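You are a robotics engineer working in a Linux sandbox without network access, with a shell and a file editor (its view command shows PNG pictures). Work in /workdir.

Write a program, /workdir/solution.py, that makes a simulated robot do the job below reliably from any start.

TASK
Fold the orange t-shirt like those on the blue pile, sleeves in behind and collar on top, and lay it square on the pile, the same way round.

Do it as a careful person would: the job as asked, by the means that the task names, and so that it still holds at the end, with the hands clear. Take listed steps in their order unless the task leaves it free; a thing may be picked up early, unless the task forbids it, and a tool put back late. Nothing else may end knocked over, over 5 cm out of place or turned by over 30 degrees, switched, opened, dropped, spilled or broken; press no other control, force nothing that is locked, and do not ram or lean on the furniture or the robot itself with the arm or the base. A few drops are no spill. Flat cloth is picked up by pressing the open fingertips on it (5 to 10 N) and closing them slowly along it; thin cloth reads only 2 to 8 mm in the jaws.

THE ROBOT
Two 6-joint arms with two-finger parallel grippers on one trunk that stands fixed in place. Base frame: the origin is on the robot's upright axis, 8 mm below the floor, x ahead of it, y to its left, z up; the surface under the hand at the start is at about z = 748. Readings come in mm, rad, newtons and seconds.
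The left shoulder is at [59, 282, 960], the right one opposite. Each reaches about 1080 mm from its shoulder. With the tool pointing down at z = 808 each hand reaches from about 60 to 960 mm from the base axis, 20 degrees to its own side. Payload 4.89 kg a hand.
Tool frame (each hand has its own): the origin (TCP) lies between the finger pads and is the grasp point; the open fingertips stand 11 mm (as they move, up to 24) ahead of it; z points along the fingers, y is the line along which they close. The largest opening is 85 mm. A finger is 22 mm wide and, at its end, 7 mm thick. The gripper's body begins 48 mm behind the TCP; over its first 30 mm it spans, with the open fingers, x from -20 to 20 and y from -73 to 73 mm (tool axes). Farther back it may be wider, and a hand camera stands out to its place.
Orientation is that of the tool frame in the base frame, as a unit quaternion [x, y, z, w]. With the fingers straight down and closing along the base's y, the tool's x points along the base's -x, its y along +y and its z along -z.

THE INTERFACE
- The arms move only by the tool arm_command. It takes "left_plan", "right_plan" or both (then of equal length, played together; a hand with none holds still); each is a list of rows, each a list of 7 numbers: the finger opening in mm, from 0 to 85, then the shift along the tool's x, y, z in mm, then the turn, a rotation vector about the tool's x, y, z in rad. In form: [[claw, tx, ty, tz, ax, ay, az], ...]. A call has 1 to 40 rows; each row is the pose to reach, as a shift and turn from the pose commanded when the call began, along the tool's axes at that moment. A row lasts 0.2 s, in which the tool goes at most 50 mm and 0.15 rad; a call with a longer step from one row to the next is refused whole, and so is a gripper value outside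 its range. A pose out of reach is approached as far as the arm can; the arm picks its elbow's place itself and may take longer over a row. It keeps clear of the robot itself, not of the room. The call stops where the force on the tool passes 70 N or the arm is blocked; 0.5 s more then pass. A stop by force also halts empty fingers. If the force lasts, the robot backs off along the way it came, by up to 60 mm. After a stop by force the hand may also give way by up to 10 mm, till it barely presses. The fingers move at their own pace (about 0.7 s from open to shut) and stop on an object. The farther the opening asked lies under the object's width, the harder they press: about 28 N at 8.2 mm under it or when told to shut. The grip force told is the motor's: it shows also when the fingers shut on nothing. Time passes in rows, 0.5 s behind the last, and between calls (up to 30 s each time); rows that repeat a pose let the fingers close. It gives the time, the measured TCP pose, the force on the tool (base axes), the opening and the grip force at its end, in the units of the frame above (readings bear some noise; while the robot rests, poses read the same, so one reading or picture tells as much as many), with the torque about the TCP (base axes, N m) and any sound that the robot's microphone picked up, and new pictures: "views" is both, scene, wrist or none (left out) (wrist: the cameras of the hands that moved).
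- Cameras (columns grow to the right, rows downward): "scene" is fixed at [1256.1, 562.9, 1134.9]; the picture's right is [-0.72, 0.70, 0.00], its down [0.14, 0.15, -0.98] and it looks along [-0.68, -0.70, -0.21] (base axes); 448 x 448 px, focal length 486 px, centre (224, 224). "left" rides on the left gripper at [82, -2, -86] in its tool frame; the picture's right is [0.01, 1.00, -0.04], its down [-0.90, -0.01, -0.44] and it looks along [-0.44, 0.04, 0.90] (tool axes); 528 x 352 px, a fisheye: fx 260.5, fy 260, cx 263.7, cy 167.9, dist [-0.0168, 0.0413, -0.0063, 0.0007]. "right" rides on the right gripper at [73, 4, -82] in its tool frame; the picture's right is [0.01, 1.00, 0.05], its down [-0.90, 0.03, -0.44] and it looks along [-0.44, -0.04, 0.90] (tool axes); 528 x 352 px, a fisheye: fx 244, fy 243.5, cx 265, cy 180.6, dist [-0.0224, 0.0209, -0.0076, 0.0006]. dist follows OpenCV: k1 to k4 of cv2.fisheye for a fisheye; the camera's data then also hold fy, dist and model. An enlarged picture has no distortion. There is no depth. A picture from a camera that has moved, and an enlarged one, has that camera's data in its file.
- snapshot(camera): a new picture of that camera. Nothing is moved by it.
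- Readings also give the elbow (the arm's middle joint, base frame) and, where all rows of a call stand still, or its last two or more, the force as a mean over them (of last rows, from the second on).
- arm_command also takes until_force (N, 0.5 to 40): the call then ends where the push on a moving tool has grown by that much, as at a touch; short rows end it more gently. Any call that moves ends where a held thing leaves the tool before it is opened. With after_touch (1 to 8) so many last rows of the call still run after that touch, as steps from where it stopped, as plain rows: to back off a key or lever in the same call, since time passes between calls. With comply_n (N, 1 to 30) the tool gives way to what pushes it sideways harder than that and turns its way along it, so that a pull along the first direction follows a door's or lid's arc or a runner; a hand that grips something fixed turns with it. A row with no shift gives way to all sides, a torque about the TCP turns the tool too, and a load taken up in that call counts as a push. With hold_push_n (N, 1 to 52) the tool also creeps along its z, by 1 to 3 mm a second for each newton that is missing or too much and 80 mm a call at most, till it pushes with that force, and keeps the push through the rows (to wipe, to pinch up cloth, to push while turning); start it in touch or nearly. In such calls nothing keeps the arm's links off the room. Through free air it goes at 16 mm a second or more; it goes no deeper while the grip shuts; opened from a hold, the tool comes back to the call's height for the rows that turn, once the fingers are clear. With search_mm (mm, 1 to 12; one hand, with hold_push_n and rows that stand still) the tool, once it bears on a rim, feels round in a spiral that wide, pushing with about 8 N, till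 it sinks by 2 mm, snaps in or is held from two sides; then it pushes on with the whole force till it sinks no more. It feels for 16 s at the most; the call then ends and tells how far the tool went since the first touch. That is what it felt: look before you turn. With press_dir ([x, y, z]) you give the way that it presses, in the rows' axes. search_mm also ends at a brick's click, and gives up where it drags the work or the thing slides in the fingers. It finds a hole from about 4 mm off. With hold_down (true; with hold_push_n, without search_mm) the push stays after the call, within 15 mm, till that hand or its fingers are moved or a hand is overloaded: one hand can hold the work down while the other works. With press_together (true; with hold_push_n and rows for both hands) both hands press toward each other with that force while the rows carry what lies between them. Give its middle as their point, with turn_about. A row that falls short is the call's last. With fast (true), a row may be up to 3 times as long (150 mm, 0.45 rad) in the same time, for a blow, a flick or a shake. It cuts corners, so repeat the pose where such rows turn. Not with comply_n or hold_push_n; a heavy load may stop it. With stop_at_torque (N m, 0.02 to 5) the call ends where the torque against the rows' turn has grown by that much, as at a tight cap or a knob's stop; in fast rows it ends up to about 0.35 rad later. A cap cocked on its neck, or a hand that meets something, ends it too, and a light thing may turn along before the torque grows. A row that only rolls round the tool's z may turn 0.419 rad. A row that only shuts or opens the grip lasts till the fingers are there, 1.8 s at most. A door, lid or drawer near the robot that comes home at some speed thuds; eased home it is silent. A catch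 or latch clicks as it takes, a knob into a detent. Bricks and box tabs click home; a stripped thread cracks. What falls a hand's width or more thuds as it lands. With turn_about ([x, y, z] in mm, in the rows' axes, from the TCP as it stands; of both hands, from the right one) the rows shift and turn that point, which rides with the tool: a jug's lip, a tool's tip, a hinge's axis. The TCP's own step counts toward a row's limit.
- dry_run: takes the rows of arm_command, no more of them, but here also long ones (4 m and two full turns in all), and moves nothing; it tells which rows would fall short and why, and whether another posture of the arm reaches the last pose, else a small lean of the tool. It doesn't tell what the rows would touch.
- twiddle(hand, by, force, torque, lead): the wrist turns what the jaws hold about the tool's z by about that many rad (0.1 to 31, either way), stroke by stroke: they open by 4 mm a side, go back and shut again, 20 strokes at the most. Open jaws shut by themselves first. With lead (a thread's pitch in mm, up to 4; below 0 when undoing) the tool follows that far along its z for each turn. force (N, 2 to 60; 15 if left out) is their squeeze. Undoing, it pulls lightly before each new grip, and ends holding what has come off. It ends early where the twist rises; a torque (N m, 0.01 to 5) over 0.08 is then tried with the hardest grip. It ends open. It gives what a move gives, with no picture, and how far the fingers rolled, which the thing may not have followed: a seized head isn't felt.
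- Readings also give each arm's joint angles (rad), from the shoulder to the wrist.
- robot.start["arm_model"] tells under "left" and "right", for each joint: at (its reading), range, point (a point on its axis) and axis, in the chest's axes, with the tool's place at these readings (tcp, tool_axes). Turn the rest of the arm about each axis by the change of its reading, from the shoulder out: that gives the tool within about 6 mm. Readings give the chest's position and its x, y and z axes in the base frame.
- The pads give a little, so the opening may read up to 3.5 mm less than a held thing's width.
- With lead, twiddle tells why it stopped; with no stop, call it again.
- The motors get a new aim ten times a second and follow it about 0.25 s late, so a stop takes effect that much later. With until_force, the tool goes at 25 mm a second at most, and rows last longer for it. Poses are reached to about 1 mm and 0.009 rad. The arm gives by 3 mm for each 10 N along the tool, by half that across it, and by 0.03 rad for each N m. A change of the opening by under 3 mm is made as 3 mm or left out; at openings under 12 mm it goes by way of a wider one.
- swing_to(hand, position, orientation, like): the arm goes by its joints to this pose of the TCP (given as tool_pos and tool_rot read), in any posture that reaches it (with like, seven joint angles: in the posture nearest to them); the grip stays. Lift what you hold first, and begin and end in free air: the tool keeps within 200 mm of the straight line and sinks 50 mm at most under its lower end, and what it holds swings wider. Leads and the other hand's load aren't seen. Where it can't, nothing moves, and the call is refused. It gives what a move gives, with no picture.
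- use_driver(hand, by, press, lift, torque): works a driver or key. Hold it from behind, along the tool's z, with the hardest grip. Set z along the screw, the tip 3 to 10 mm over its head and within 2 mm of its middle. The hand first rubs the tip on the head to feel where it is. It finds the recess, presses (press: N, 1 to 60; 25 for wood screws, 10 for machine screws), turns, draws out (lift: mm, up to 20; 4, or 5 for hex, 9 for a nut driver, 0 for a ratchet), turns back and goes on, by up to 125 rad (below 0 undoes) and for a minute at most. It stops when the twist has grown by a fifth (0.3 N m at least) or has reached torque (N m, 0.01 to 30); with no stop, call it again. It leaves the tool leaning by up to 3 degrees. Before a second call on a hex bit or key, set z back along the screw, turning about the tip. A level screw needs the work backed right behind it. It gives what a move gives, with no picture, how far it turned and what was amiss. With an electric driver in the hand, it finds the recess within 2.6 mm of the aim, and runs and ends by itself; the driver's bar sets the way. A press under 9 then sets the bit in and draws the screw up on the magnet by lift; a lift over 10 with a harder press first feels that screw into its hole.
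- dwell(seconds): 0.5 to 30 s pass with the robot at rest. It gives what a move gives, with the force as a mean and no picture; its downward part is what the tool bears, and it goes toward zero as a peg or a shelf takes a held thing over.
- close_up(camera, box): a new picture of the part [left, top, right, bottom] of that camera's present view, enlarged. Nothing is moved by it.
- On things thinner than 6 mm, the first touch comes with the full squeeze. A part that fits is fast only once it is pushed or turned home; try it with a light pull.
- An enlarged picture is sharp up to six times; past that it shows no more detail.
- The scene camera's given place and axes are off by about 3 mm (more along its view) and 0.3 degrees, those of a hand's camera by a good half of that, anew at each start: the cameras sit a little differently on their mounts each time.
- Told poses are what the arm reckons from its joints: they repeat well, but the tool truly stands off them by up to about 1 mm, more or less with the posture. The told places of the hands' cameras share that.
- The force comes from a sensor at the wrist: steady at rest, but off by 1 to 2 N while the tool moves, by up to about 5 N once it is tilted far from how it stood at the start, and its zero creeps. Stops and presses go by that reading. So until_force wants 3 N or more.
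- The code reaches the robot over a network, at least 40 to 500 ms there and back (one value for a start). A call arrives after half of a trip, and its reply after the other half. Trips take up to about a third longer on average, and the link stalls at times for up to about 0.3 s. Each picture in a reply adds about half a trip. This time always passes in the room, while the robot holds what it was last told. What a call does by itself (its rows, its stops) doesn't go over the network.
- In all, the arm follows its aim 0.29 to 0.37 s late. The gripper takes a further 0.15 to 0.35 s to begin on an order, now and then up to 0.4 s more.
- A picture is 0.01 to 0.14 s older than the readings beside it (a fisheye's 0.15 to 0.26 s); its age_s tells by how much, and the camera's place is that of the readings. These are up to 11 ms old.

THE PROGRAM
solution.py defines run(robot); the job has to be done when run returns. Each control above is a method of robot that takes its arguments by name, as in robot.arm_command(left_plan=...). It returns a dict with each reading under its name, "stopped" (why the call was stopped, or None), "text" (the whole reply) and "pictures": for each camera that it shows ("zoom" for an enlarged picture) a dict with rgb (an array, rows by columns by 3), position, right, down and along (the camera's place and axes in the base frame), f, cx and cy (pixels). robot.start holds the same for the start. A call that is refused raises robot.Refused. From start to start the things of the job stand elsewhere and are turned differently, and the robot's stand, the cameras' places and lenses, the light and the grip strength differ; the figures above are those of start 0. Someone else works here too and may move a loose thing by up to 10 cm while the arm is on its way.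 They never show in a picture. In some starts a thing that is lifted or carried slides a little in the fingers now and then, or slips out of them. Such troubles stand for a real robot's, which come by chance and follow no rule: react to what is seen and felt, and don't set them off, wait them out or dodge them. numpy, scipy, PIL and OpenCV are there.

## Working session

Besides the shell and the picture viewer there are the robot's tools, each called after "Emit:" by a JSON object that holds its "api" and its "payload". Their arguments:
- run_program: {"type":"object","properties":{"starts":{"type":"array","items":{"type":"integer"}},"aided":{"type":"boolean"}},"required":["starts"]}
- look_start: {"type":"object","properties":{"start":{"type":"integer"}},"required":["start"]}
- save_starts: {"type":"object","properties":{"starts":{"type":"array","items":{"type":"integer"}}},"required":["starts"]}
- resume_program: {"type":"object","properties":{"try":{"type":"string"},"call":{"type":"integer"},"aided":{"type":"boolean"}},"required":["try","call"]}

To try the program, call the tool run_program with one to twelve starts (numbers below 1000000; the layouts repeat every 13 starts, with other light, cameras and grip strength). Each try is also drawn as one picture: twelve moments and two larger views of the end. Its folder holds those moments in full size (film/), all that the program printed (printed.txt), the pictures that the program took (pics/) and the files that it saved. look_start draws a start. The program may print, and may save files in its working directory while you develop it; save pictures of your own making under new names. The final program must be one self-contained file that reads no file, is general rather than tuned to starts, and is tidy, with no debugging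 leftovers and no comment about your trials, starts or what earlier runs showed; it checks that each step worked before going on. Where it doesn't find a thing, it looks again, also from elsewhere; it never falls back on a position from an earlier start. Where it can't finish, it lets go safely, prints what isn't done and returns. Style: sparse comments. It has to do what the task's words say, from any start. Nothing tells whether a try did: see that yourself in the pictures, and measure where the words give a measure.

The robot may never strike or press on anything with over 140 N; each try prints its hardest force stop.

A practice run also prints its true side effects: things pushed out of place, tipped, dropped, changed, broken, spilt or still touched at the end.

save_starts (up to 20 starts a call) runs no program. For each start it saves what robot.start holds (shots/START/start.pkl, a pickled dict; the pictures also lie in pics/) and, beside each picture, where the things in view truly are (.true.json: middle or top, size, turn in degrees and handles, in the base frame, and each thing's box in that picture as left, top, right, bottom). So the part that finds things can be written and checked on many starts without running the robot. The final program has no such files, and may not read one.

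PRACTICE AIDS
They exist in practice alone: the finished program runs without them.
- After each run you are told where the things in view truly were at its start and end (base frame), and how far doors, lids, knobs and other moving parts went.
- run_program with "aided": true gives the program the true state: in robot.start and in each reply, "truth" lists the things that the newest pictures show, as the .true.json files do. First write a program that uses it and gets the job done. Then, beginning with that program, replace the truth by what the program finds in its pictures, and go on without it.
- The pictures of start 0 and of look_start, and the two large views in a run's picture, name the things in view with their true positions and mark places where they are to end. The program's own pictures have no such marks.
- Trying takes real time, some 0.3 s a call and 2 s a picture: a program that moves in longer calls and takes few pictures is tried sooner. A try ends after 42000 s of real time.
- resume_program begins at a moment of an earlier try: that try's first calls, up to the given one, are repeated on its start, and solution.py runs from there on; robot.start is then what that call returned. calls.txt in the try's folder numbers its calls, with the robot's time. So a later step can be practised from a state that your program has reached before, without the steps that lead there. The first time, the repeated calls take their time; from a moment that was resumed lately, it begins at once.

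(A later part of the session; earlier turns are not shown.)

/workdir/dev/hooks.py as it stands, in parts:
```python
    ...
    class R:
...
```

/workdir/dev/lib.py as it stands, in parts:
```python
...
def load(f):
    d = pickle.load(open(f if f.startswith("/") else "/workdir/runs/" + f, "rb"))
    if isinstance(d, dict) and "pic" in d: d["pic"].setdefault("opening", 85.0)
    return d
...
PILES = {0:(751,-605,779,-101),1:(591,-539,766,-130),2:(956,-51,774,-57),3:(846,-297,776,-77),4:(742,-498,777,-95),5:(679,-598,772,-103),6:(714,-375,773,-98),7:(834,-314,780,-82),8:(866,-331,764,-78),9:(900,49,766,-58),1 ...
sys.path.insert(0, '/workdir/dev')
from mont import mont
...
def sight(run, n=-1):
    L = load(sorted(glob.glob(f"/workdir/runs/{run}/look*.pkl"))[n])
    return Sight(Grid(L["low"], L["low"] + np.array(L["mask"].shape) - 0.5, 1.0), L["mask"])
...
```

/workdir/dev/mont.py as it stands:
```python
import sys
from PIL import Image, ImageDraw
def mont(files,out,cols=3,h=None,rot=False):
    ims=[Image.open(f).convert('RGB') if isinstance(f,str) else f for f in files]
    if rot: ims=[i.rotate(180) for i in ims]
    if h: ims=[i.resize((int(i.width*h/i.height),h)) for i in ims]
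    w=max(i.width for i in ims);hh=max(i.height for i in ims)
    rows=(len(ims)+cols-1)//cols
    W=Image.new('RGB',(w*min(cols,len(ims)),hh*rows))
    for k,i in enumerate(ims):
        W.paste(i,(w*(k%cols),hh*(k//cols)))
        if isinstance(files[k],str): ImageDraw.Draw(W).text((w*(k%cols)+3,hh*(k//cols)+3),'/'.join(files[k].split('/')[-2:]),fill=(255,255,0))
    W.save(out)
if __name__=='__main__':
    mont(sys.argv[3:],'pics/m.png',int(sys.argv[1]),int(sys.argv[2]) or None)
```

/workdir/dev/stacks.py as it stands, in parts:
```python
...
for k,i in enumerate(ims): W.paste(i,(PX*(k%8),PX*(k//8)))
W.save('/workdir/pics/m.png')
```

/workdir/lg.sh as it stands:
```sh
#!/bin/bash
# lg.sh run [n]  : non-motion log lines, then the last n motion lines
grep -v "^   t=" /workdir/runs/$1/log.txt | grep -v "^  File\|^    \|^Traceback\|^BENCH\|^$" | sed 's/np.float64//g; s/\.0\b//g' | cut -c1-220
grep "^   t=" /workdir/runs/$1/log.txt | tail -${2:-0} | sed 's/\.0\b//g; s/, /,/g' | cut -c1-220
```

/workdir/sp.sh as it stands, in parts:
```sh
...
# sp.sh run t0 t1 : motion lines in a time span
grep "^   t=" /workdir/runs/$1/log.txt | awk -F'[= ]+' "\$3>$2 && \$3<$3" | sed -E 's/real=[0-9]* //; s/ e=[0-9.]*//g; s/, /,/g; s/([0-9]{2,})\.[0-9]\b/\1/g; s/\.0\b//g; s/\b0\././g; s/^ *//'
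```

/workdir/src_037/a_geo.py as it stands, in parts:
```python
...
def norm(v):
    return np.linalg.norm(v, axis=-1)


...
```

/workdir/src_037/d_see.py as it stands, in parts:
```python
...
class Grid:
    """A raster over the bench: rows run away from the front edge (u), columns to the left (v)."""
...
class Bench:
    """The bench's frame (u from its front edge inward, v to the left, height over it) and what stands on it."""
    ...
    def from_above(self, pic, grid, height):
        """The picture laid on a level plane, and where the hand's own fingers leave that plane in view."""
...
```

```bash
cd /workdir; cat > dev/moved.py <<'E'
import pickle,glob,sys,numpy as np
for pat in sys.argv[1].split(','):
  for r in sorted(glob.glob('/workdir/runs/'+pat)):
    first=[]; 
    for f in sorted(glob.glob(r+'/p*.pkl')):
        d=pickle.load(open(f,'rb'))
        for t in d['truth']:
            if t['name'].startswith('orange') or 'centre' not in t: continue
            c=np.array(t['centre'],float)
            same=[e for e in first if e[0]==t['name']]
            near=min(same,key=lambda e:np.linalg.norm(e[1]-c)) if same else None
            if near is None or (np.linalg.norm(near[1]-c)>4 and f[-14:]<'p012' and False): first.append([t['name'],c]); continue
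            dist=np.linalg.norm(near[1]-c)
            if dist>4:
                n=int(f.split('/p')[-1][:3])
                if n>8:
                    a=d['angle']; R=np.array([[np.cos(a),np.sin(a)],[-np.sin(a),np.cos(a)]])
                    print(r[-12:],n,t['name'],'moved',round(dist),(R@(near[1]-d['origin'])[:2]).round(),'->',(R@(c-d['origin'])[:2]).round())
                    near[1]=c
                else: first.append([t['name'],c])
E
python3 dev/moved.py '037_*,036_*,035_*'; for s in 139 142; do ./lg.sh 037_start$s | cut -c1-170 | awk '!/^PEEK/' | sed 's/lane.*//; s/MARK //' | tr '\n' '|' | sed 's/|LOOK/\nLOOK/g' | tail -22; echo; done
```

```text
037_start125 37 shade ring moved 86 [ 87. 399.] -> [170. 376.]
037_start125 37 shade ring moved 108 [170. 376.] -> [273. 405.]
037_start125 38 shade ring moved 187 [273. 405.] -> [ 87. 399.]
037_start125 38 shade ring moved 86 [ 87. 399.] -> [170. 376.]
037_start125 38 shade ring moved 108 [170. 376.] -> [273. 405.]
037_start125 43 shade ring moved 187 [273. 405.] -> [ 87. 399.]
037_start130 41 shade ring moved 111 [ 54. 388.] -> [165. 380.]
037_start130 42 shade ring moved 111 [165. 380.] -> [ 54. 388.]
037_start130 42 shade ring moved 111 [ 54. 388.] -> [165. 380.]
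037_start130 103 shade ring moved 111 [165. 380.] -> [ 54. 388.]
037_start130 103 shade ring moved 111 [ 54. 388.] -> [165. 380.]
037_start130 103 shade ring moved 125 [165. 380.] -> [285. 416.]
037_start130 104 shade ring moved 233 [285. 416.] -> [ 54. 388.]
037_start130 104 shade ring moved 111 [ 54. 388.] -> [165. 380.]
037_start130 104 shade ring moved 125 [165. 380.] -> [285. 416.]
037_start134 37 shade ring moved 79 [161. 366.] -> [ 85. 390.]
037_start134 37 shade ring moved 188 [ 85. 390.] -> [272. 373.]
037_start134 38 shade ring moved 112 [272. 373.] -> [161. 366.]
037_start134 38 shade ring moved 79 [161. 366.] -> [ 85. 390.]
037_start134 38 shade ring moved 188 [ 85. 390.] -> [272. 373.]
037_start134 72 shade ring moved 112 [272. 373.] -> [161. 366.]
037_start134 72 shade ring moved 79 [161. 366.] -> [ 85. 390.]
037_start134 72 shade ring moved 188 [ 85. 390.] -> [272. 373.]
037_start134 73 shade ring moved 112 [272. 373.] -> [161. 366.]
037_start134 73 shade ring moved 79 [161. 366.] -> [ 85. 390.]
037_start134 73 shade ring moved 188 [ 85. 390.] -> [272. 373.]
037_start136 33 shade ring moved 92 [163. 342.] -> [ 81. 384.]
037_start136 33 shade ring moved 153 [ 81. 384.] -> [234. 375.]
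037_start136 34 shade ring moved 78 [234. 375.] -> [163. 342.]
037_start136 34 shade ring moved 92 [163. 342.] -> [ 81. 384.]
037_start136 34 shade ring moved 153 [ 81. 384.] -> [234. 375.]
037_start137 37 shade ring moved 98 [ 92. 384.] -> [165. 318.]
037_start137 37 shade ring moved 98 [165. 318.] -> [ 92. 384.]
037_start137 37 shade ring moved 187 [ 92. 384.] -> [274. 340.]
037_start137 38 shade ring moved 111 [274. 340.] -> [165. 318.]
037_start137 38 shade ring moved 98 [165. 318.] -> [ 92. 384.]
037_start137 38 shade ring moved 187 [ 92. 384.] -> [274. 340.]
037_start137 43 shade ring moved 187 [274. 340.] -> [ 92. 384.]
037_start137 84 shade ring moved 98 [ 92. 384.] -> [165. 318.]
037_start137 84 shade ring moved 98 [165. 318.] -> [ 92. 384.]
037_start137 84 shade ring moved 187 [ 92. 384.] -> [274. 340.]
037_start137 85 shade ring moved 111 [274. 340.] -> [165. 318.]
037_start137 85 shade ring moved 98 [165. 318.] -> [ 92. 384.]
037_start137 85 shade ring moved 187 [ 92. 384.] -> [274. 340.]
037_start137 90 shade ring moved 187 [274. 340.] -> [ 92. 384.]
037_start139 37 folded blue t-shirt moved 25 [ 200. -343.] -> [ 210. -350.]
037_start139 37 shade ring moved 83 [ 77. 362.] -> [160. 370.]
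037_start139 38 folded blue t-shirt moved 25 [ 210. -350.] -> [ 200. -343.]
037_start139 38 folded blue t-shirt moved 25 [ 200. -343.] -> [ 210. -350.]
037_start139 38 shade ring moved 83 [160. 370.] -> [ 77. 362.]
037_start139 38 shade ring moved 83 [ 77. 362.] -> [160. 370.]
037_start139 43 folded blue t-shirt moved 25 [ 210. -350.] -> [ 200. -343.]
037_start139 43 folded blue t-shirt moved 25 [ 200. -343.] -> [ 210. -350.]
037_start139 104 folded blue t-shirt moved 25 [ 210. -350.] -> [ 200. -343.]
037_start139 104 folded blue t-shirt moved 25 [ 200. -343.] -> [ 210. -350.]
037_start139 104 shade ring moved 83 [160. 370.] -> [ 77. 362.]
037_start139 105 folded blue t-shirt moved 25 [ 210. -350.] -> [ 200. -343.]
037_start139 105 folded blue t-shirt moved 25 [ 200. -343.] -> [ 210. -350.]
037_start139 110 folded blue t-shirt moved 25 [ 210. -350.] -> [ 200. -343.]
037_start139 110 folded blue t-shirt moved 25 [ 200. -343.] -> [ 210. -350.]
037_start139 115 folded blue t-shirt moved 25 [ 210. -350.] -> [ 200. -343.]
037_start139 115 folded blue t-shirt moved 25 [ 200. -343.] -> [ 210. -350.]
037_start139 120 folded blue t-shirt moved 25 [ 210. -350.] -> [ 200. -343.]
037_start140 41 shade ring moved 113 [162. 392.] -> [ 61. 443.]
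037_start140 42 shade ring moved 113 [ 61. 443.] -> [162. 392.]
037_start142 41 shade ring moved 123 [ 49. 304.] -> [172. 289.]
037_start142 41 shade ring moved 115 [172. 289.] -> [281. 324.]
037_start142 42 shade ring moved 233 [281. 324.] -> [ 49. 304.]
037_start142 42 shade ring moved 123 [ 49. 304.] -> [172. 289.]
037_start142 42 shade ring moved 115 [172. 289.] -> [281. 324.]
037_start142 96 shade ring moved 233 [281. 324.] -> [ 49. 304.]
037_start142 96 shade ring moved 123 [ 49. 304.] -> [172. 289.]
037_start142 96 shade ring moved 115 [172. 289.] -> [281. 324.]
037_start142 97 shade ring moved 233 [281. 324.] -> [ 49. 304.]
037_start142 97 shade ring moved 123 [ 49. 304.] -> [172. 289.]
037_start142 97 shade ring moved 115 [172. 289.] -> [281. 324.]
037_start142 102 folded blue t-shirt moved 20 [ 198. -397.] -> [ 210. -412.]
037_start142 102 folded blue t-shirt moved 62 [ 210. -412.] -> [ 263. -436.]
037_start142 103 folded blue t-shirt moved 23 [ 209. -404.] -> [ 210. -412.]
036_start117 41 shade ring moved 111 [ 54. 386.] -> [166. 378.]
036_start121 37 shade ring moved 79 [162. 364.] -> [ 86. 388.]
036_start122 37 shade ring moved 151 [ 89. 288.] -> [216. 369.]
036_start122 37 shade ring moved 80 [216. 369.] -> [287. 333.]
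036_start122 38 shade ring moved 203 [287. 333.] -> [ 89. 288.]
036_start122 38 shade ring moved 151 [ 89. 288.] -> [216. 369.]
036_start122 38 shade ring moved 80 [216. 369.] -> [287. 333.]
036_start123 53 shade ring moved 92 [161. 347.] -> [ 79. 388.]
036_start123 53 shade ring moved 153 [ 79. 388.] -> [232. 380.]
036_start123 54 shade ring moved 78 [232. 380.] -> [161. 347.]
036_start123 54 shade ring moved 92 [161. 347.] -> [ 79. 388.]
036_start123 54 shade ring moved 153 [ 79. 388.] -> [232. 380.]
036_start124 37 shade ring moved 98 [ 94. 380.] -> [167. 314.]
036_start124 37 shade ring moved 98 [167. 314.] -> [ 94. 380.]
036_start124 37 shade ring moved 187 [ 94. 380.] -> [276. 336.]
036_start124 38 shade ring moved 111 [276. 336.] -> [167. 314.]
036_start124 38 shade ring moved 98 [167. 314.] -> [ 94. 380.]
036_start124 38 shade ring moved 187 [ 94. 380.] -> [276. 336.]
036_start124 43 shade ring moved 187 [276. 336.] -> [ 94. 380.]
036_start126 41 shade ring moved 83 [ 78. 364.] -> [160. 373.]
036_start126 42 shade ring moved 83 [160. 373.] -> [ 78. 364.]
036_start126 42 shade ring moved 83 [ 78. 364.] -> [160. 373.]
036_start128 33 shade ring moved 77 [ 87. 378.] -> [164. 383.]
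036_start128 33 shade ring moved 139 [164. 383.] -> [290. 443.]
036_start128 33 enamel shade moved 165 [ 92. 686.] -> [144. 530.]
036_start128 34 shade ring moved 212 [290. 443.] -> [ 87. 378.]
036_start128 34 shade ring moved 77 [ 87. 378.] -> [164. 383.]
036_start128 34 shade ring moved 139 [164. 383.] -> [290. 443.]
036_start128 39 enamel shade moved 165 [144. 530.] -> [ 92. 686.]
036_start129 37 shade ring moved 123 [ 52. 300.] -> [175. 285.]
036_start129 37 shade ring moved 115 [175. 285.] -> [284. 320.]
036_start129 37 enamel shade moved 169 [147. 399.] -> [130. 568.]
036_start129 38 shade ring moved 233 [284. 320.] -> [ 52. 300.]
036_start129 38 shade ring moved 123 [ 52. 300.] -> [175. 285.]
036_start129 38 enamel shade moved 169 [130. 568.] -> [147. 399.]
036_start129 38 shade ring moved 115 [175. 285.] -> [284. 320.]
035_start104 45 shade ring moved 111 [ 55. 391.] -> [166. 383.]
035_start104 46 shade ring moved 111 [166. 383.] -> [ 55. 391.]
035_start104 46 shade ring moved 111 [ 55. 391.] -> [166. 383.]
035_start105 37 shade ring moved 93 [180. 344.] -> [105. 400.]
035_start105 38 shade ring moved 93 [105. 400.] -> [180. 344.]
035_start105 38 shade ring moved 93 [180. 344.] -> [105. 400.]
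035_start107 37 shade ring moved 145 [169. 355.] -> [298. 422.]
035_start107 38 shade ring moved 125 [ 54. 403.] -> [169. 355.]
035_start107 38 shade ring moved 125 [169. 355.] -> [ 54. 403.]
035_start107 43 shade ring moved 125 [ 54. 403.] -> [169. 355.]
035_start107 48 shade ring moved 125 [169. 355.] -> [ 54. 403.]
035_start107 48 shade ring moved 125 [ 54. 403.] -> [169. 355.]
035_start107 49 shade ring moved 125 [169. 355.] -> [ 54. 403.]
035_start107 49 shade ring moved 125 [ 54. 403.] -> [169. 355.]
035_start107 50 shade ring moved 125 [169. 355.] -> [ 54. 403.]
035_start107 50 shade ring moved 125 [ 54. 403.] -> [169. 355.]
035_start107 51 shade ring moved 125 [169. 355.] -> [ 54. 403.]
035_start107 51 shade ring moved 125 [ 54. 403.] -> [169. 355.]
035_start107 52 shade ring moved 125 [169. 355.] -> [ 54. 403.]
035_start107 52 shade ring moved 125 [ 54. 403.] -> [169. 355.]
035_start107 53 shade ring moved 125 [169. 355.] -> [ 54. 403.]
035_start107 53 shade ring moved 125 [ 54. 403.] -> [169. 355.]
035_start108 37 shade ring moved 80 [162. 361.] -> [ 87. 386.]
035_start108 38 shade ring moved 80 [ 87. 386.] -> [162. 361.]
035_start109 33 shade ring moved 151 [ 92. 286.] -> [219. 367.]
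035_start109 33 shade ring moved 80 [219. 367.] -> [290. 330.]
035_start109 34 shade ring moved 203 [290. 330.] -> [ 92. 286.]
035_start109 34 shade ring moved 151 [ 92. 286.] -> [219. 367.]
035_start109 34 shade ring moved 80 [219. 367.] -> [290. 330.]
035_start111 37 shade ring moved 98 [ 89. 381.] -> [162. 316.]
035_start111 37 shade ring moved 98 [162. 316.] -> [ 89. 381.]
035_start111 37 shade ring moved 187 [ 89. 381.] -> [272. 337.]
035_start111 37 enamel shade moved 163 [156. 475.] -> [161. 638.]
035_start111 38 shade ring moved 111 [272. 337.] -> [162. 316.]
035_start111 38 shade ring moved 98 [162. 316.] -> [ 89. 381.]
035_start111 38 shade ring moved 187 [ 89. 381.] -> [272. 337.]
035_start111 38 enamel shade moved 163 [161. 638.] -> [156. 475.]
035_start111 38 enamel shade moved 163 [156. 475.] -> [161. 638.]
035_start111 43 shade ring moved 187 [272. 337.] -> [ 89. 381.]
035_start111 43 enamel shade moved 163 [161. 638.] -> [156. 475.]
035_start116 37 shade ring moved 123 [ 50. 302.] -> [172. 286.]
035_start116 37 shade ring moved 115 [172. 286.] -> [282. 321.]
035_start116 37 enamel shade moved 169 [144. 400.] -> [128. 569.]
035_start116 38 shade ring moved 233 [282. 321.] -> [ 50. 302.]
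035_start116 38 shade ring moved 123 [ 50. 302.] -> [172. 286.]
035_start116 38 enamel shade moved 169 [128. 569.] -> [144. 400.]
035_start116 38 shade ring moved 115 [172. 286.] -> [282. 321.]
035_start116 38 enamel shade moved 169 [144. 400.] -> [128. 569.]
LOOK 28 area 105283 open 0.7 top 24 |[-6,-7,-7,-10,-12][(83.5)]|bring
LOOK 32 area 106466 open 0.7 top 22 |[-3,-6,-7,-6,-6][(86.5)]|side
LOOK 36 area 72260 open 0.47 top 41 |[-4,-3,-3,-1,-1][(81.5),(86.5)]|half|drift [-17.  10.]
LOOK 42 area 37590 open 0.26 top 36 |[238. 176.] -0.00 0.90
LOOK 47 area 38141 open 0.26 top 33 |['forced']
LOOK 51 area 51670 open 0.34 top 58 |m=0.20 h=0.34 s=0.29 n=0.00 t=-178|hold 0|   SETBACK stopped in row 3 (left hand): the held thing left the tool; the commanded pose is now the measured one
LOOK 55 area 112077 open 0.71 top 32 |m=0.48 h=0.92 s=0.44 n=0.26 t=-86|hold 1
LOOK 59 area 116296 open 0.74 top 31 |m=0.52 h=0.93 s=0.42 n=0.20 t=-74|hold 1
LOOK 63 area 116377 open 0.74 top 31 |m=0.50 h=0.94 s=0.45 n=0.18 t=-72|hold 1
LOOK 67 area 115194 open 0.74 top 31 |m=0.41 h=0.94 s=0.44 n=0.19 t=-69|hold 1
LOOK 71 area 118911 open 0.76 top 28 |m=0.51 h=0.95 s=0.50 n=0.21 t=-68|hold 1
LOOK 75 area 120856 open 0.77 top 27 |m=0.54 h=0.98 s=0.50 n=0.15 t=-61|hold 1
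LOOK 79 area 124025 open 0.79 top 26 |m=0.57 h=0.94 s=0.53 n=0.17 t=-62|hold 1
LOOK 83 area 124504 open 0.8 top 25 |m=0.53 h=0.93 s=0.50 n=0.14 t=-60|hold 1
LOOK 87 area 124095 open 0.8 top 23 |m=0.57 h=0.93 s=0.50 n=0.09 t=-60|hold 1
LOOK 91 area 136467 open 0.9 top 22 |m=0.84 h=1.00 s=1.00 n=0.09 t=17|side
LOOK 95 area 100070 open 0.67 top 28 |[-7,-4,-2,-3,-3][(79.5)]|bring
LOOK 99 area 100694 open 0.68 top 25 |[-6,-5,-3,-4,-4][(84.5)]|side
LOOK 103 area 71710 open 0.47 top 34 |[-1,-4,-9,-15,-20][(82.5),(93.5)]|half|drift [-23.  10.]
LOOK 109 area 36210 open 0.25 top 39 |[216. 185.] -0.05 0.91
LOOK 114 area 37066 open 0.25 top 37 |[]|[221. 181.] -0.05|bring
LOOK 119 area 37300 open 0.26 top 35 |[]|[221. 183.] -0.06|FINAL far/left [ 5. 13.] near/right [-1. 12.] size [225. 197.] turn 4 top 44|[]|
LOOK 16 area 38805 open 0.25 top 61 |m=0.20 h=0.00 s=0.50 n=0.15 t=-257|hold 0
LOOK 20 area 132764 open 0.86 top 33 |m=0.64 h=0.91 s=1.00 n=0.09 t=-25|hold 1
LOOK 24 area 144611 open 0.96 top 21 |m=0.90 h=1.00 s=0.97 n=0.06 t=10|bring
LOOK 28 area 145868 open 0.96 top 19 |m=0.91 h=1.00 s=0.94 n=0.06 t=14|side
LOOK 32 area 102453 open 0.69 top 44 |[-12,-13,-17,-19,-20][(84.5)]|bring
LOOK 36 area 103782 open 0.69 top 36 |[-9,-10,-11,-12,-13][(80.5)]|side
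LOOK 40 area 72177 open 0.48 top 36 |[1,2,1,0,0][(76.5),(98.5)]|half|drift [-26.   0.]
LOOK 46 area 37903 open 0.26 top 36 |[231. 181.] -0.11 0.91
LOOK 51 area 38323 open 0.27 top 34 |[]|[233. 180.] -0.10|FINAL far/left [8. 2.] near/right [7. 6.] size [233. 190.] turn 1 top 36|['forced']
LOOK 59 area 51822 open 0.34 top 54 |m=0.25 h=0.12 s=0.38 n=0.00 t=-69|hold 0
LOOK 63 area 51874 open 0.34 top 53 |m=0.24 h=0.15 s=0.37 n=0.03 t=-69|hold 0
LOOK 67 area 84072 open 0.54 top 31 |m=0.34 h=0.85 s=0.22 n=0.00 t=-148|hold 1
LOOK 71 area 84137 open 0.54 top 30 |m=0.36 h=0.90 s=0.19 n=0.00 t=-181|hold 1
LOOK 75 area 131102 open 0.87 top 43 |m=0.64 h=1.00 s=1.00 n=0.07 t=9|smooth
LOOK 79 area 132878 open 0.88 top 40 |m=0.68 h=0.95 s=1.00 n=0.06 t=7|bring
LOOK 83 area 133187 open 0.88 top 38 |m=0.70 h=0.96 s=1.00 n=0.07 t=7|side
LOOK 87 area 100376 open 0.67 top 35 |[-10,-11,-14,-19,-23][(77.5)]|bring
LOOK 91 area 101518 open 0.68 top 36 |[-10,-9,-11,-15,-18][(75.5)]|side
LOOK 95 area 72562 open 0.49 top 37 |[0,1,3,3,1][(83.5),(89.5)]|half|drift [-18. -17.]
LOOK 101 area 37032 open 0.26 top 51 |[228. 191.] -0.28 0.85
LOOK 107 area 38000 open 0.27 top 42 |['it is too small']
LOOK 111 area 52776 open 0.35 top 56 |m=0.28 h=0.00 s=0.81 n=0.32 t=-241|hold 0|RuntimeError: dev time cap|
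```

```bash
cd /workdir; rm dev/moved.py; cat dev/lib.py | head -40; cat > dev/wides.py <<'E'
import sys,glob,pickle,re
sys.path.insert(0,'/workdir/dev')
from lib import *
from mont import mont
from PIL import Image
run=sys.argv[1]; lo,hi=int(sys.argv[2]),int(sys.argv[3]); cell=float(sys.argv[4]) if len(sys.argv)>4 else 3.0
tiles=[]
for f in sorted(glob.glob(f'/workdir/runs/{run}/look*.pkl')):
    n=int(f[-7:-4])
    if not lo<=n<=hi: continue
    g=Grid((-60,-560),(560,520),cell); ims=[]
    for k,h in ((3,'left'),(2,'right')):
        d=pickle.load(open(f'/workdir/runs/{run}/p{n-k:03d}_{h}.pkl','rb')); b=Bench(); b.origin,b.angle=d['origin'],d['angle']
        ims.append(b.from_above(d['pic'],g,10.0)[0])
    im=np.where((g.points[...,1]>0)[...,None],ims[0],ims[1])
    im=np.ascontiguousarray(np.clip(im,0,255).astype(np.uint8)[::-1,::-1])
    cv2.putText(im,str(n),(3,14),0,0.5,(255,255,0),1); tiles.append(Image.fromarray(im))
mont(tiles,'/workdir/pics/m.png',int(sys.argv[5]) if len(sys.argv)>5 else 4)
E
python3 dev/wides.py 037_start142 51 111 && cp pics/m.png pics/a.png && python3 dev/wides.py 037_start139 47 103 && echo ok
```

```text
import glob, pickle, sys
exec("".join(open(f).read() for f in sorted(glob.glob("/workdir/src/*.py"))))
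class Dummy:
    def __init__(s):
        s.start = {"left_tool_pos": [653, 282, 1068], "right_tool_pos": [653, -282, 1068], "left_tool_rot": [0, 1, 0, 0], "right_tool_rot": [0, 1, 0, 0], "left_opening": 85, "right_opening": 85}
def load(f):
    d = pickle.load(open(f if f.startswith("/") else "/workdir/runs/" + f, "rb"))
    if isinstance(d, dict) and "pic" in d: d["pic"].setdefault("opening", 85.0)
    return d
def put(arms, aims):
    for h, a in aims.items():
        arms.sent[h] = arms.pose(h, np.array(a[0], float), a[1], np.array(a[3], float))
PILES = {0:(751,-605,779,-101),1:(591,-539,766,-130),2:(956,-51,774,-57),3:(846,-297,776,-77),4:(742,-498,777,-95),5:(679,-598,772,-103),6:(714,-375,773,-98),7:(834,-314,780,-82),8:(866,-331,764,-78),9:(900,49,766,-58),10:(763,-537,780,-100),11:(739,-555,761,-92),12:(745,-614,767,-99)}
sys.path.insert(0, '/workdir/dev')
from mont import mont
from PIL import Image
def draw(rgb, grid, items, label="", px=400):
    im = np.clip(rgb, 0, 255).astype(np.uint8)[::-1, ::-1].copy()
    H, W = im.shape[:2]
    def P(p):
        q = (np.asarray(p)[:2] - grid.low) / grid.cell
        return int(W - 1 - q[1]), int(H - 1 - q[0])
    for pts, col, r, *txt in items:
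        for k, p in enumerate(np.atleast_2d(pts)):
            if len(p) < 2: continue
            cv2.circle(im, P(p), r, col, -1)
            if txt: cv2.putText(im, txt[0][k], (P(p)[0] + 5, P(p)[1]), 0, 0.7, col, 2)
    s = px / max(H, W)
    im = cv2.resize(im, None, fx=s, fy=s, interpolation=cv2.INTER_AREA)
    for k, l in enumerate(label.split("\n")):
        cv2.putText(im, l, (3, 13 + 14 * k), 0, 0.45, (0, 0, 0), 3); cv2.putText(im, l, (3, 13 + 14 * k), 0, 0.45, (255, 255, 0), 1)
    return Image.fromarray(im)
def setup(run):
    d = load(run + "/bench.pkl"); b = Bench()
    b.origin, b.angle, b.end, b.clutter, b.pile = d["origin"], d["angle"], d["pile"][0][1] - 243, d["clutter"], Oblong(*d["pile"])
    b.map_obstacles(); arms = Arms(Dummy(), b); put(arms, d["posts"])
    return b, arms
def explain(arms, legs):
    pts, fault, cost = arms.plan(legs); print("fault", round(fault, 1), "cost", round(cost, 1))
    for p in pts:
ok
```

View /workdir/pics/a.png

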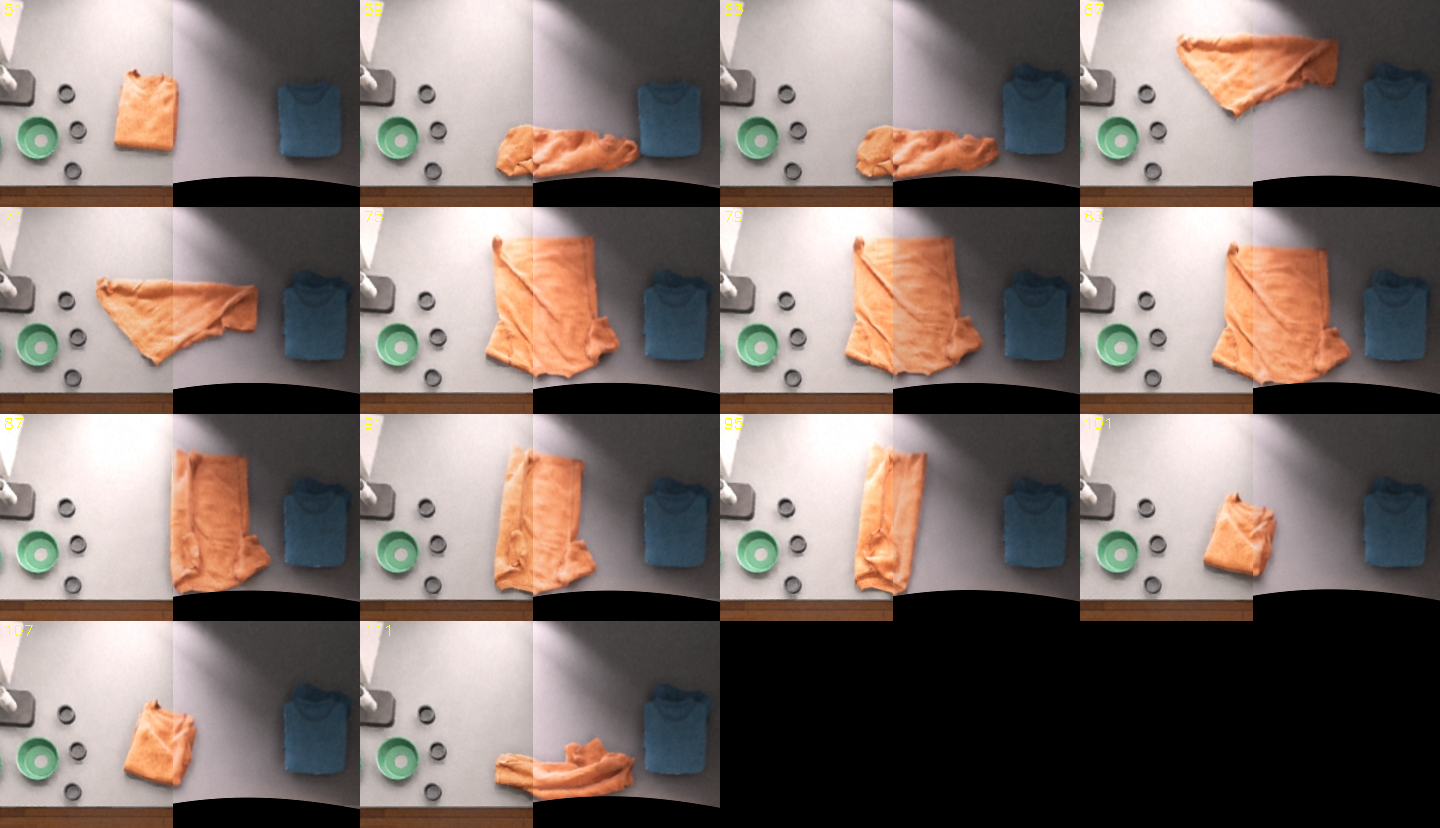

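View /workdir/pics/m.png

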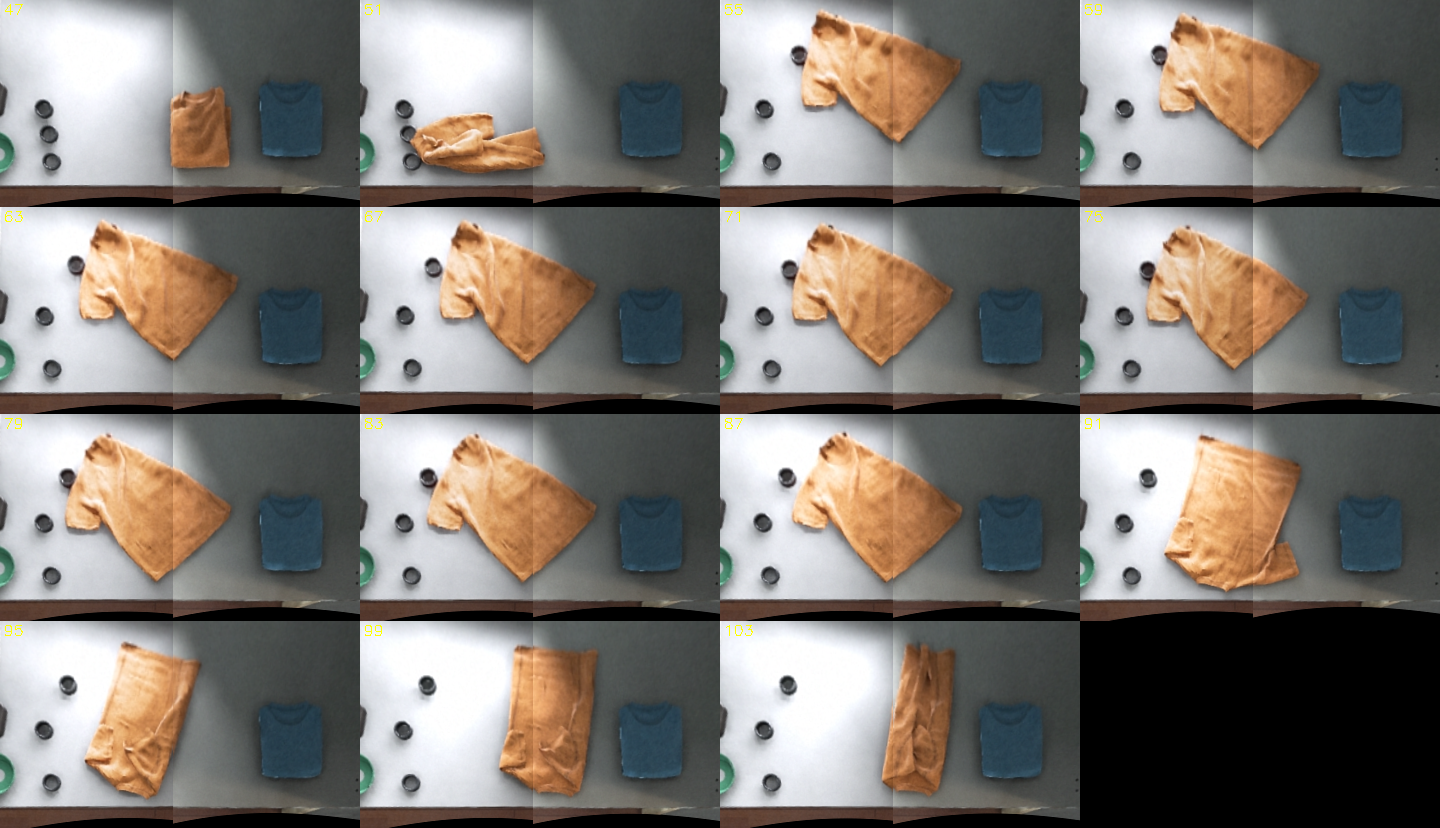

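```bash
cd /workdir
cat dev/stacks.py; python3 dev/stacks.py '036_*' && echo ok
```

```text
exec(open('/workdir/dev/lib.py').read())
import re,os
pat=re.compile(r"l: (\[.*?\]) y=(\S+) ln=(\[.*?\]).*o=(\S+) r: (\[.*?\]) y=(\S+) ln=(\[.*?\]).*o=(\S+)")
ims=[]; PX=int(sys.argv[2]) if len(sys.argv)>2 else 220
for d in [d for p in sys.argv[1].split(',') for d in sorted(glob.glob('/workdir/runs/'+p))]:
    run=d.split('/')[-1]; b,arms=setup(run); L=open(d+'/log.txt').read().split('\n')
    ks=[i for i,l in enumerate(L) if l.startswith('PEEK packet') and not L[i+1].startswith('MARK bring')]
    for k in ks:
        fin=next((l for l in L[k:k+16] if l.startswith('FINAL')),None)
        if not fin: continue
        n=int([l for l in L[:k] if l.startswith('LOOK')][-1].split()[1])
        M=[[eval(x) for x in pat.search(l).groups()] for l in L[k+1:k+9] if pat.search(l)]
        i=0 if M[0][0][2]<20 else 4
        s,LL=relook(f'{d}/look{n:03d}.pkl',12.0); pk=s.oblong(b.pile.angle); sh=[m for m in M if m[i+3]<20]
        print(run[9:],HANDS[i//4][0],'pk',pk.size.round().astype(int),f'{np.degrees(pk.angle-b.pile.angle):.0f}d',b.pile.own(pk.middle).round().astype(int),'grip',pk.own(np.array(M[0][i][:2])).round().astype(int),'ln',M[0][i+2],sh[-1][i+2],'o',[m[i+3] for m in sh],fin[6:].replace('.','').replace('far/left ','').replace('near/right ',''))
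        g=Grid(pk.middle-150,pk.middle+150,1.0); im=np.stack([s.grid.sample(s.views[1][0][...,c],g.points) for c in range(3)],-1)
        ims+=[draw(im,g,[(np.array(M[0][i][:2]),(255,0,0),4)],run[9:],PX)]
        x=load(glob.glob(f'{d}/p{n+3:03d}*')[0]); g=Grid(b.pile.middle-150,b.pile.middle+150,1.0); im=b.from_above(x['pic'],g,b.pile.height+15)[0]; im*=min(2,200/np.percentile(im[...,0],90))
        ims+=[draw(im,g,[(b.pile.place(b.pile.size/2*[(1,1),(1,-1),(-1,1),(-1,-1)]),(0,255,255),3)],'',PX)]
W=Image.new('RGB',(PX*8,PX*((len(ims)+7)//8)))
for k,i in enumerate(ims): W.paste(i,(PX*(k%8),PX*(k//8)))
W.save('/workdir/pics/m.png')
117 r pk [225 180] -1d [-45 309] grip [-11 -75] ln [0.0, 0.28] [0.0, 0.0] o [8.1, 6.7, 6.7] [ 5 15] [6 1] size [220 200] turn 5 top 34
119 r pk [225 177] -11d [  2 410] grip [-10 -73] ln [0.34, 0.23] [0.3, -0.01] o [3.6, 3.6, 3.6] [-7 18] [-9  2] size [204 206] turn -1 top 49
121 r pk [227 189] -2d [-17 283] grip [ -9 -78] ln [0.01, 0.28] [0.0, 0.0] o [5.5, 5.5, 5.5] [5 9] [-1  7] size [217 198] turn 3 top 36
122 r pk [228 176] -4d [ 31 387] grip [ -9 -72] ln [0.01, 0.28] [0.0, 0.0] o [6.8, 6.0, 6.0] [ 9 -3] [-8  7] size [220 186] turn -2 top 35
123 r pk [222 189] -0d [ 43 415] grip [ -6 -74] ln [-0.01, 0.28] [-0.01, -0.25] o [6.0, 5.1, 5.1] [11  6] [ 0 14] size [227 203] turn -2 top 42
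124 r pk [233 187] 2d [ 51 547] grip [-10 -78] ln [-0.02, 0.28] [0.0, 0.0] o [6.0, 5.6, 5.6] [2 2] [ 5 13] size [225 197] turn -1 top 37
126 l pk [226 179] -4d [ -9 279] grip [-10 -70] ln [0.16, 0.27] [0.14, -0.25] o [4.1, 3.5, 3.5] [-16   7] [4 6] size [212 198] turn 3 top 39
127 r pk [227 173] -0d [ -9 294] grip [-13 -70] ln [-0.0, 0.28] [0.0, 0.0] o [4.3, 4.3, 4.3] [2 7] [-4  1] size [219 191] turn 0 top 35
128 r pk [229 187] -3d [ 36 389] grip [-10 -77] ln [0.01, 0.28] [0.0, 0.0] o [6.5, 5.9, 5.9] [-5  7] [8 9] size [214 204] turn 5 top 38
129 r pk [223 200] -4d [-10 501] grip [-10 -83] ln [0.02, 0.28] [0.0, 0.0] o [7.1, 6.3, 6.7] [-3 19] [ 6 12] size [218 213] turn 4 top 38
ok
```

View /workdir/pics/m.png

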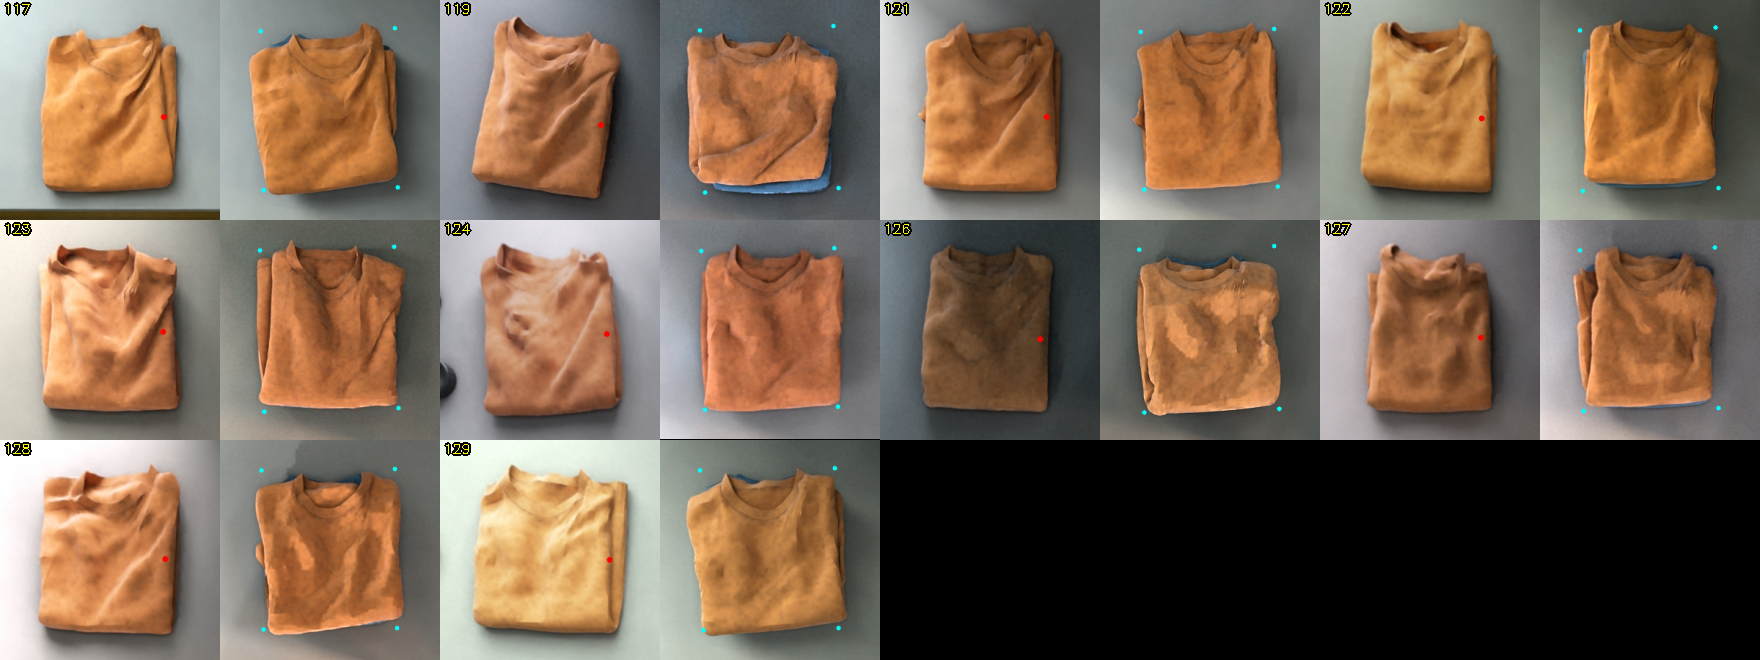

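```bash
cd /workdir; python3 dev/stacks.py '037_*' | sed 's/\.0\b//g'
```

```text
118 r pk [230 197] 10d [-38 339] grip [-12 -76] ln [0.09, 0.3] [0.14, -0.26] o [8.8, 8.3, 8.3] [ 4 12] [ 0 18] size [221 215] turn -3 top 41
125 r pk [233 185] 2d [ 62 539] grip [ -8 -72] ln [0.13, 0.29] [0.15, -0.01] o [6.7, 6.3, 6.3] [8 1] [0 6] size [223 194] turn 3 top 35
130 r pk [239 197] -2d [-61 301] grip [ -6 -76] ln [0.01, 0.28] [0, 0] o [6.4, 5.9, 5.9] [ 4 25] [ 2 18] size [225 225] turn 7 top 40
130 r pk [245 187] -2d [ 13 415] grip [ -8 -71] ln [0, 0.28] [0, 0] o [8.7, 7.6, 7.6] [7 5] [ 6 16] size [231 204] turn -0 top 39
131 r pk [237 177] -1d [-16 336] grip [ -8 -67] ln [0.15, 0.28] [0.14, -0.26] o [6.4, 5.6, 5.6] [8 7] [ 1 13] size [223 199] turn -3 top 43
132 r pk [237 177] -7d [ 20 335] grip [-14 -67] ln [0.33, 0.25] [0.3, -0.01] o [7.7, 7.3, 7.3] [-1  8] [12 -1] size [225 189] turn 3 top 39
134 r pk [239 176] -6d [ 24 311] grip [-12 -66] ln [0.02, 0.28] [0, 0] o [9.1, 8.3, 8.3] [16 27] [ 4 -2] size [236 211] turn 5 top 41
136 r pk [235 177] -1d [ 43 403] grip [ -6 -69] ln [-0, 0.28] [0, 0] o [7.1, 6.8, 6.8] [-7 12] [ 2 -5] size [213 194] turn 2 top 40
137 r pk [233 171] 5d [ 59 545] grip [-16 -60] ln [0.12, 0.3] [0.15, -0.01] o [7.6, 6.8, 6.8] [0 1] [7 6] size [222 194] turn 3 top 43
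137 r pk [227 183] -5d [ 29 451] grip [-14 -71] ln [0.02, 0.28] [0, 0] o [4.8, 4.4, 4.4] [0 6] [6 3] size [220 195] turn 4 top 43
139 l pk [221 183] -5d [  9 302] grip [ -9 -68] ln [0.02, 0.28] [-0.01, -0.25] o [7.3, 6.3, 6.3] [ 5 13] [-1 12] size [225 197] turn 4 top 44
140 r pk [232 171] -6d [-31 277] grip [ -9 -66] ln [0.02, 0.28] [0, 0] o [7.5, 6.8, 6.8] [ 5 15] [16  6] size [225 181] turn 10 top 37
142 r pk [233 180] -7d [ 51 478] grip [-13 -69] ln [0.03, 0.28] [0, 0] o [6.4, 6.1, 6.1] [8 2] [7 6] size [233 190] turn 1 top 36
144 r pk [222 193] 4d [-47 300] grip [-12 -73] ln [-0.03, 0.28] [-0.01, -0.45] o [8.1, 6.4, 5.9] [-13  12] [ 6 12] size [215 203] turn 4 top 39
```

```bash
cd /workdir; grep -n "LOOK 55 " -A30 runs/037_start139/log.txt | sed -E 's/real=[0-9]* //; s/ e=[0-9.]*//g; s/ F=\[[^]]*\]//g; s/ o=[0-9.]*//g; s/ ln=\[[^]]*\]//g; s/, /,/g; s/([0-9]{2,})\.[0-9]\b/\1/g; s/\.0\b//g; s/\b0\././g; s/^[0-9]*- *//' | cut -c1-130 | head -24
```

```text
138:LOOK 55 area 112077 open .71 top 32 lane 46 [[152,-27,2],[359,-197,11],[321,110,2],[257,270,6],[506,222,21]]
MARK m=.48 h=.92 s=.44 n=.26 t=-86
MARK hold 1
t=443 n=24 l: [278,228,28] y=2.69 r: [190,-27,28] y=.16 
t=446 n=10 l: [278,228,-.5] y=2.69 r: [189,-25,29] y=.16 
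t=448 n=10 l: [278,228,-.1] y=2.69 r: [189,-24,-.2] y=.16 
t=450 n=6 l: [255,238,119] y=2.69 r: [167,-17,119] y=.16 
t=456 n=22 l: [39,150,529] y=.00 r: [10,-150,530] y=.00 
LOOK 59 area 116296 open .74 top 31 lane 46 [[135,-24,2],[345,-193,10],[314,111,2],[240,278,5],[492,226,17]]
MARK m=.52 h=.93 s=.42 n=.20 t=-74
MARK hold 1
t=467 n=27 l: [358,239,28] y=2.71 r: [190,31,28] y=.22 
t=469 n=10 l: [358,239,14] y=2.71 r: [189,31,28] y=.22 
t=471 n=10 l: [358,240,14] y=2.71 r: [190,31,-.4] y=.22 
t=473 n=6 l: [340,257,120] y=2.71 r: [172,49,119] y=.22 
t=479 n=24 l: [39,150,529] y=.00 r: [9.7,-149,530] y=-.00 
LOOK 63 area 116377 open .74 top 31 lane 26 [[121,-12,2],[328,-186,10],[314,112,1],[240,278,5],[492,224,17]]
MARK m=.50 h=.94 s=.45 n=.18 t=-72
MARK hold 1
t=490 n=26 l: [350,244,28] y=2.72 r: [174,44,28] y=.24 
t=492 n=10 l: [351,244,8.9] y=2.72 r: [173,44,27] y=.23 
t=495 n=10 l: [351,244,9] y=2.72 r: [173,44,-.6] y=.23 
t=497 n=6 l: [332,262,120] y=2.72 r: [156,62,119] y=.23 
t=503 n=24 l: [40,149,530] y=.00 r: [10,-150,529] y=.00 
```

```bash
cd /workdir/dev; cat ed.py t9.py p.py; grep -n "" ../runs/037_start140/calls.txt | tail -32 | cut -c1-90
```

```text
def edit(p, *pairs):
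    p='/workdir/src/'+p; s=open(p).read()
    for a,b in pairs:
        if isinstance(a,tuple):
            i=s.index(a[0]); j=s.index(a[1],i) if a[1] else len(s); s=s[:i]+b+s[j:]
        else:
            assert s.count(a)==1,(p,a,s.count(a)); s=s.replace(a,b)
    open(p,'w').write(s)

def run(robot):
    job = Job(robot); restore(job.eyes, RUN); job.half = job.bench.pile.size[1] / 2 - 2
    job.step, job.sides, job.shakes = getattr(job, STEP), SIDES, 2
    for _ in range(12):
        job.step()
        if job.step is None or job.step.__name__ == STOP: break
RUN, STEP, SIDES, STOP, PEEKS = "032_start4", "spread", [], "", True
136:136 335.0 s snapshot
137:137 335.2 s snapshot
138:138 338.7 s dwell
139:139 338.9 s close_up
140:140 339.2 s close_up
141:141 349.0 s arm_command
142:142 352.8 s arm_command
143:143 355.4 s arm_command
144:144 357.6 s dwell
145:145 357.7 s snapshot
146:146 362.3 s arm_command
147:147 362.5 s snapshot
148:148 362.8 s snapshot
149:149 366.4 s dwell
150:150 366.6 s close_up
151:151 366.9 s close_up
152:152 368.0 s snapshot
153:153 377.0 s arm_command
154:154 379.8 s arm_command
155:155 383.0 s arm_command
156:156 387.6 s arm_command
157:157 389.0 s arm_command
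158:158 390.6 s arm_command
159:159 397.8 s arm_command
160:160 399.8 s arm_command
161:161 401.9 s dwell
162:162 402.1 s snapshot
163:163 402.6 s snapshot
164:164 402.9 s close_up
165:165 403.2 s snapshot
166:166 404.7 s arm_command
167:167 407.4 s arm_command
```

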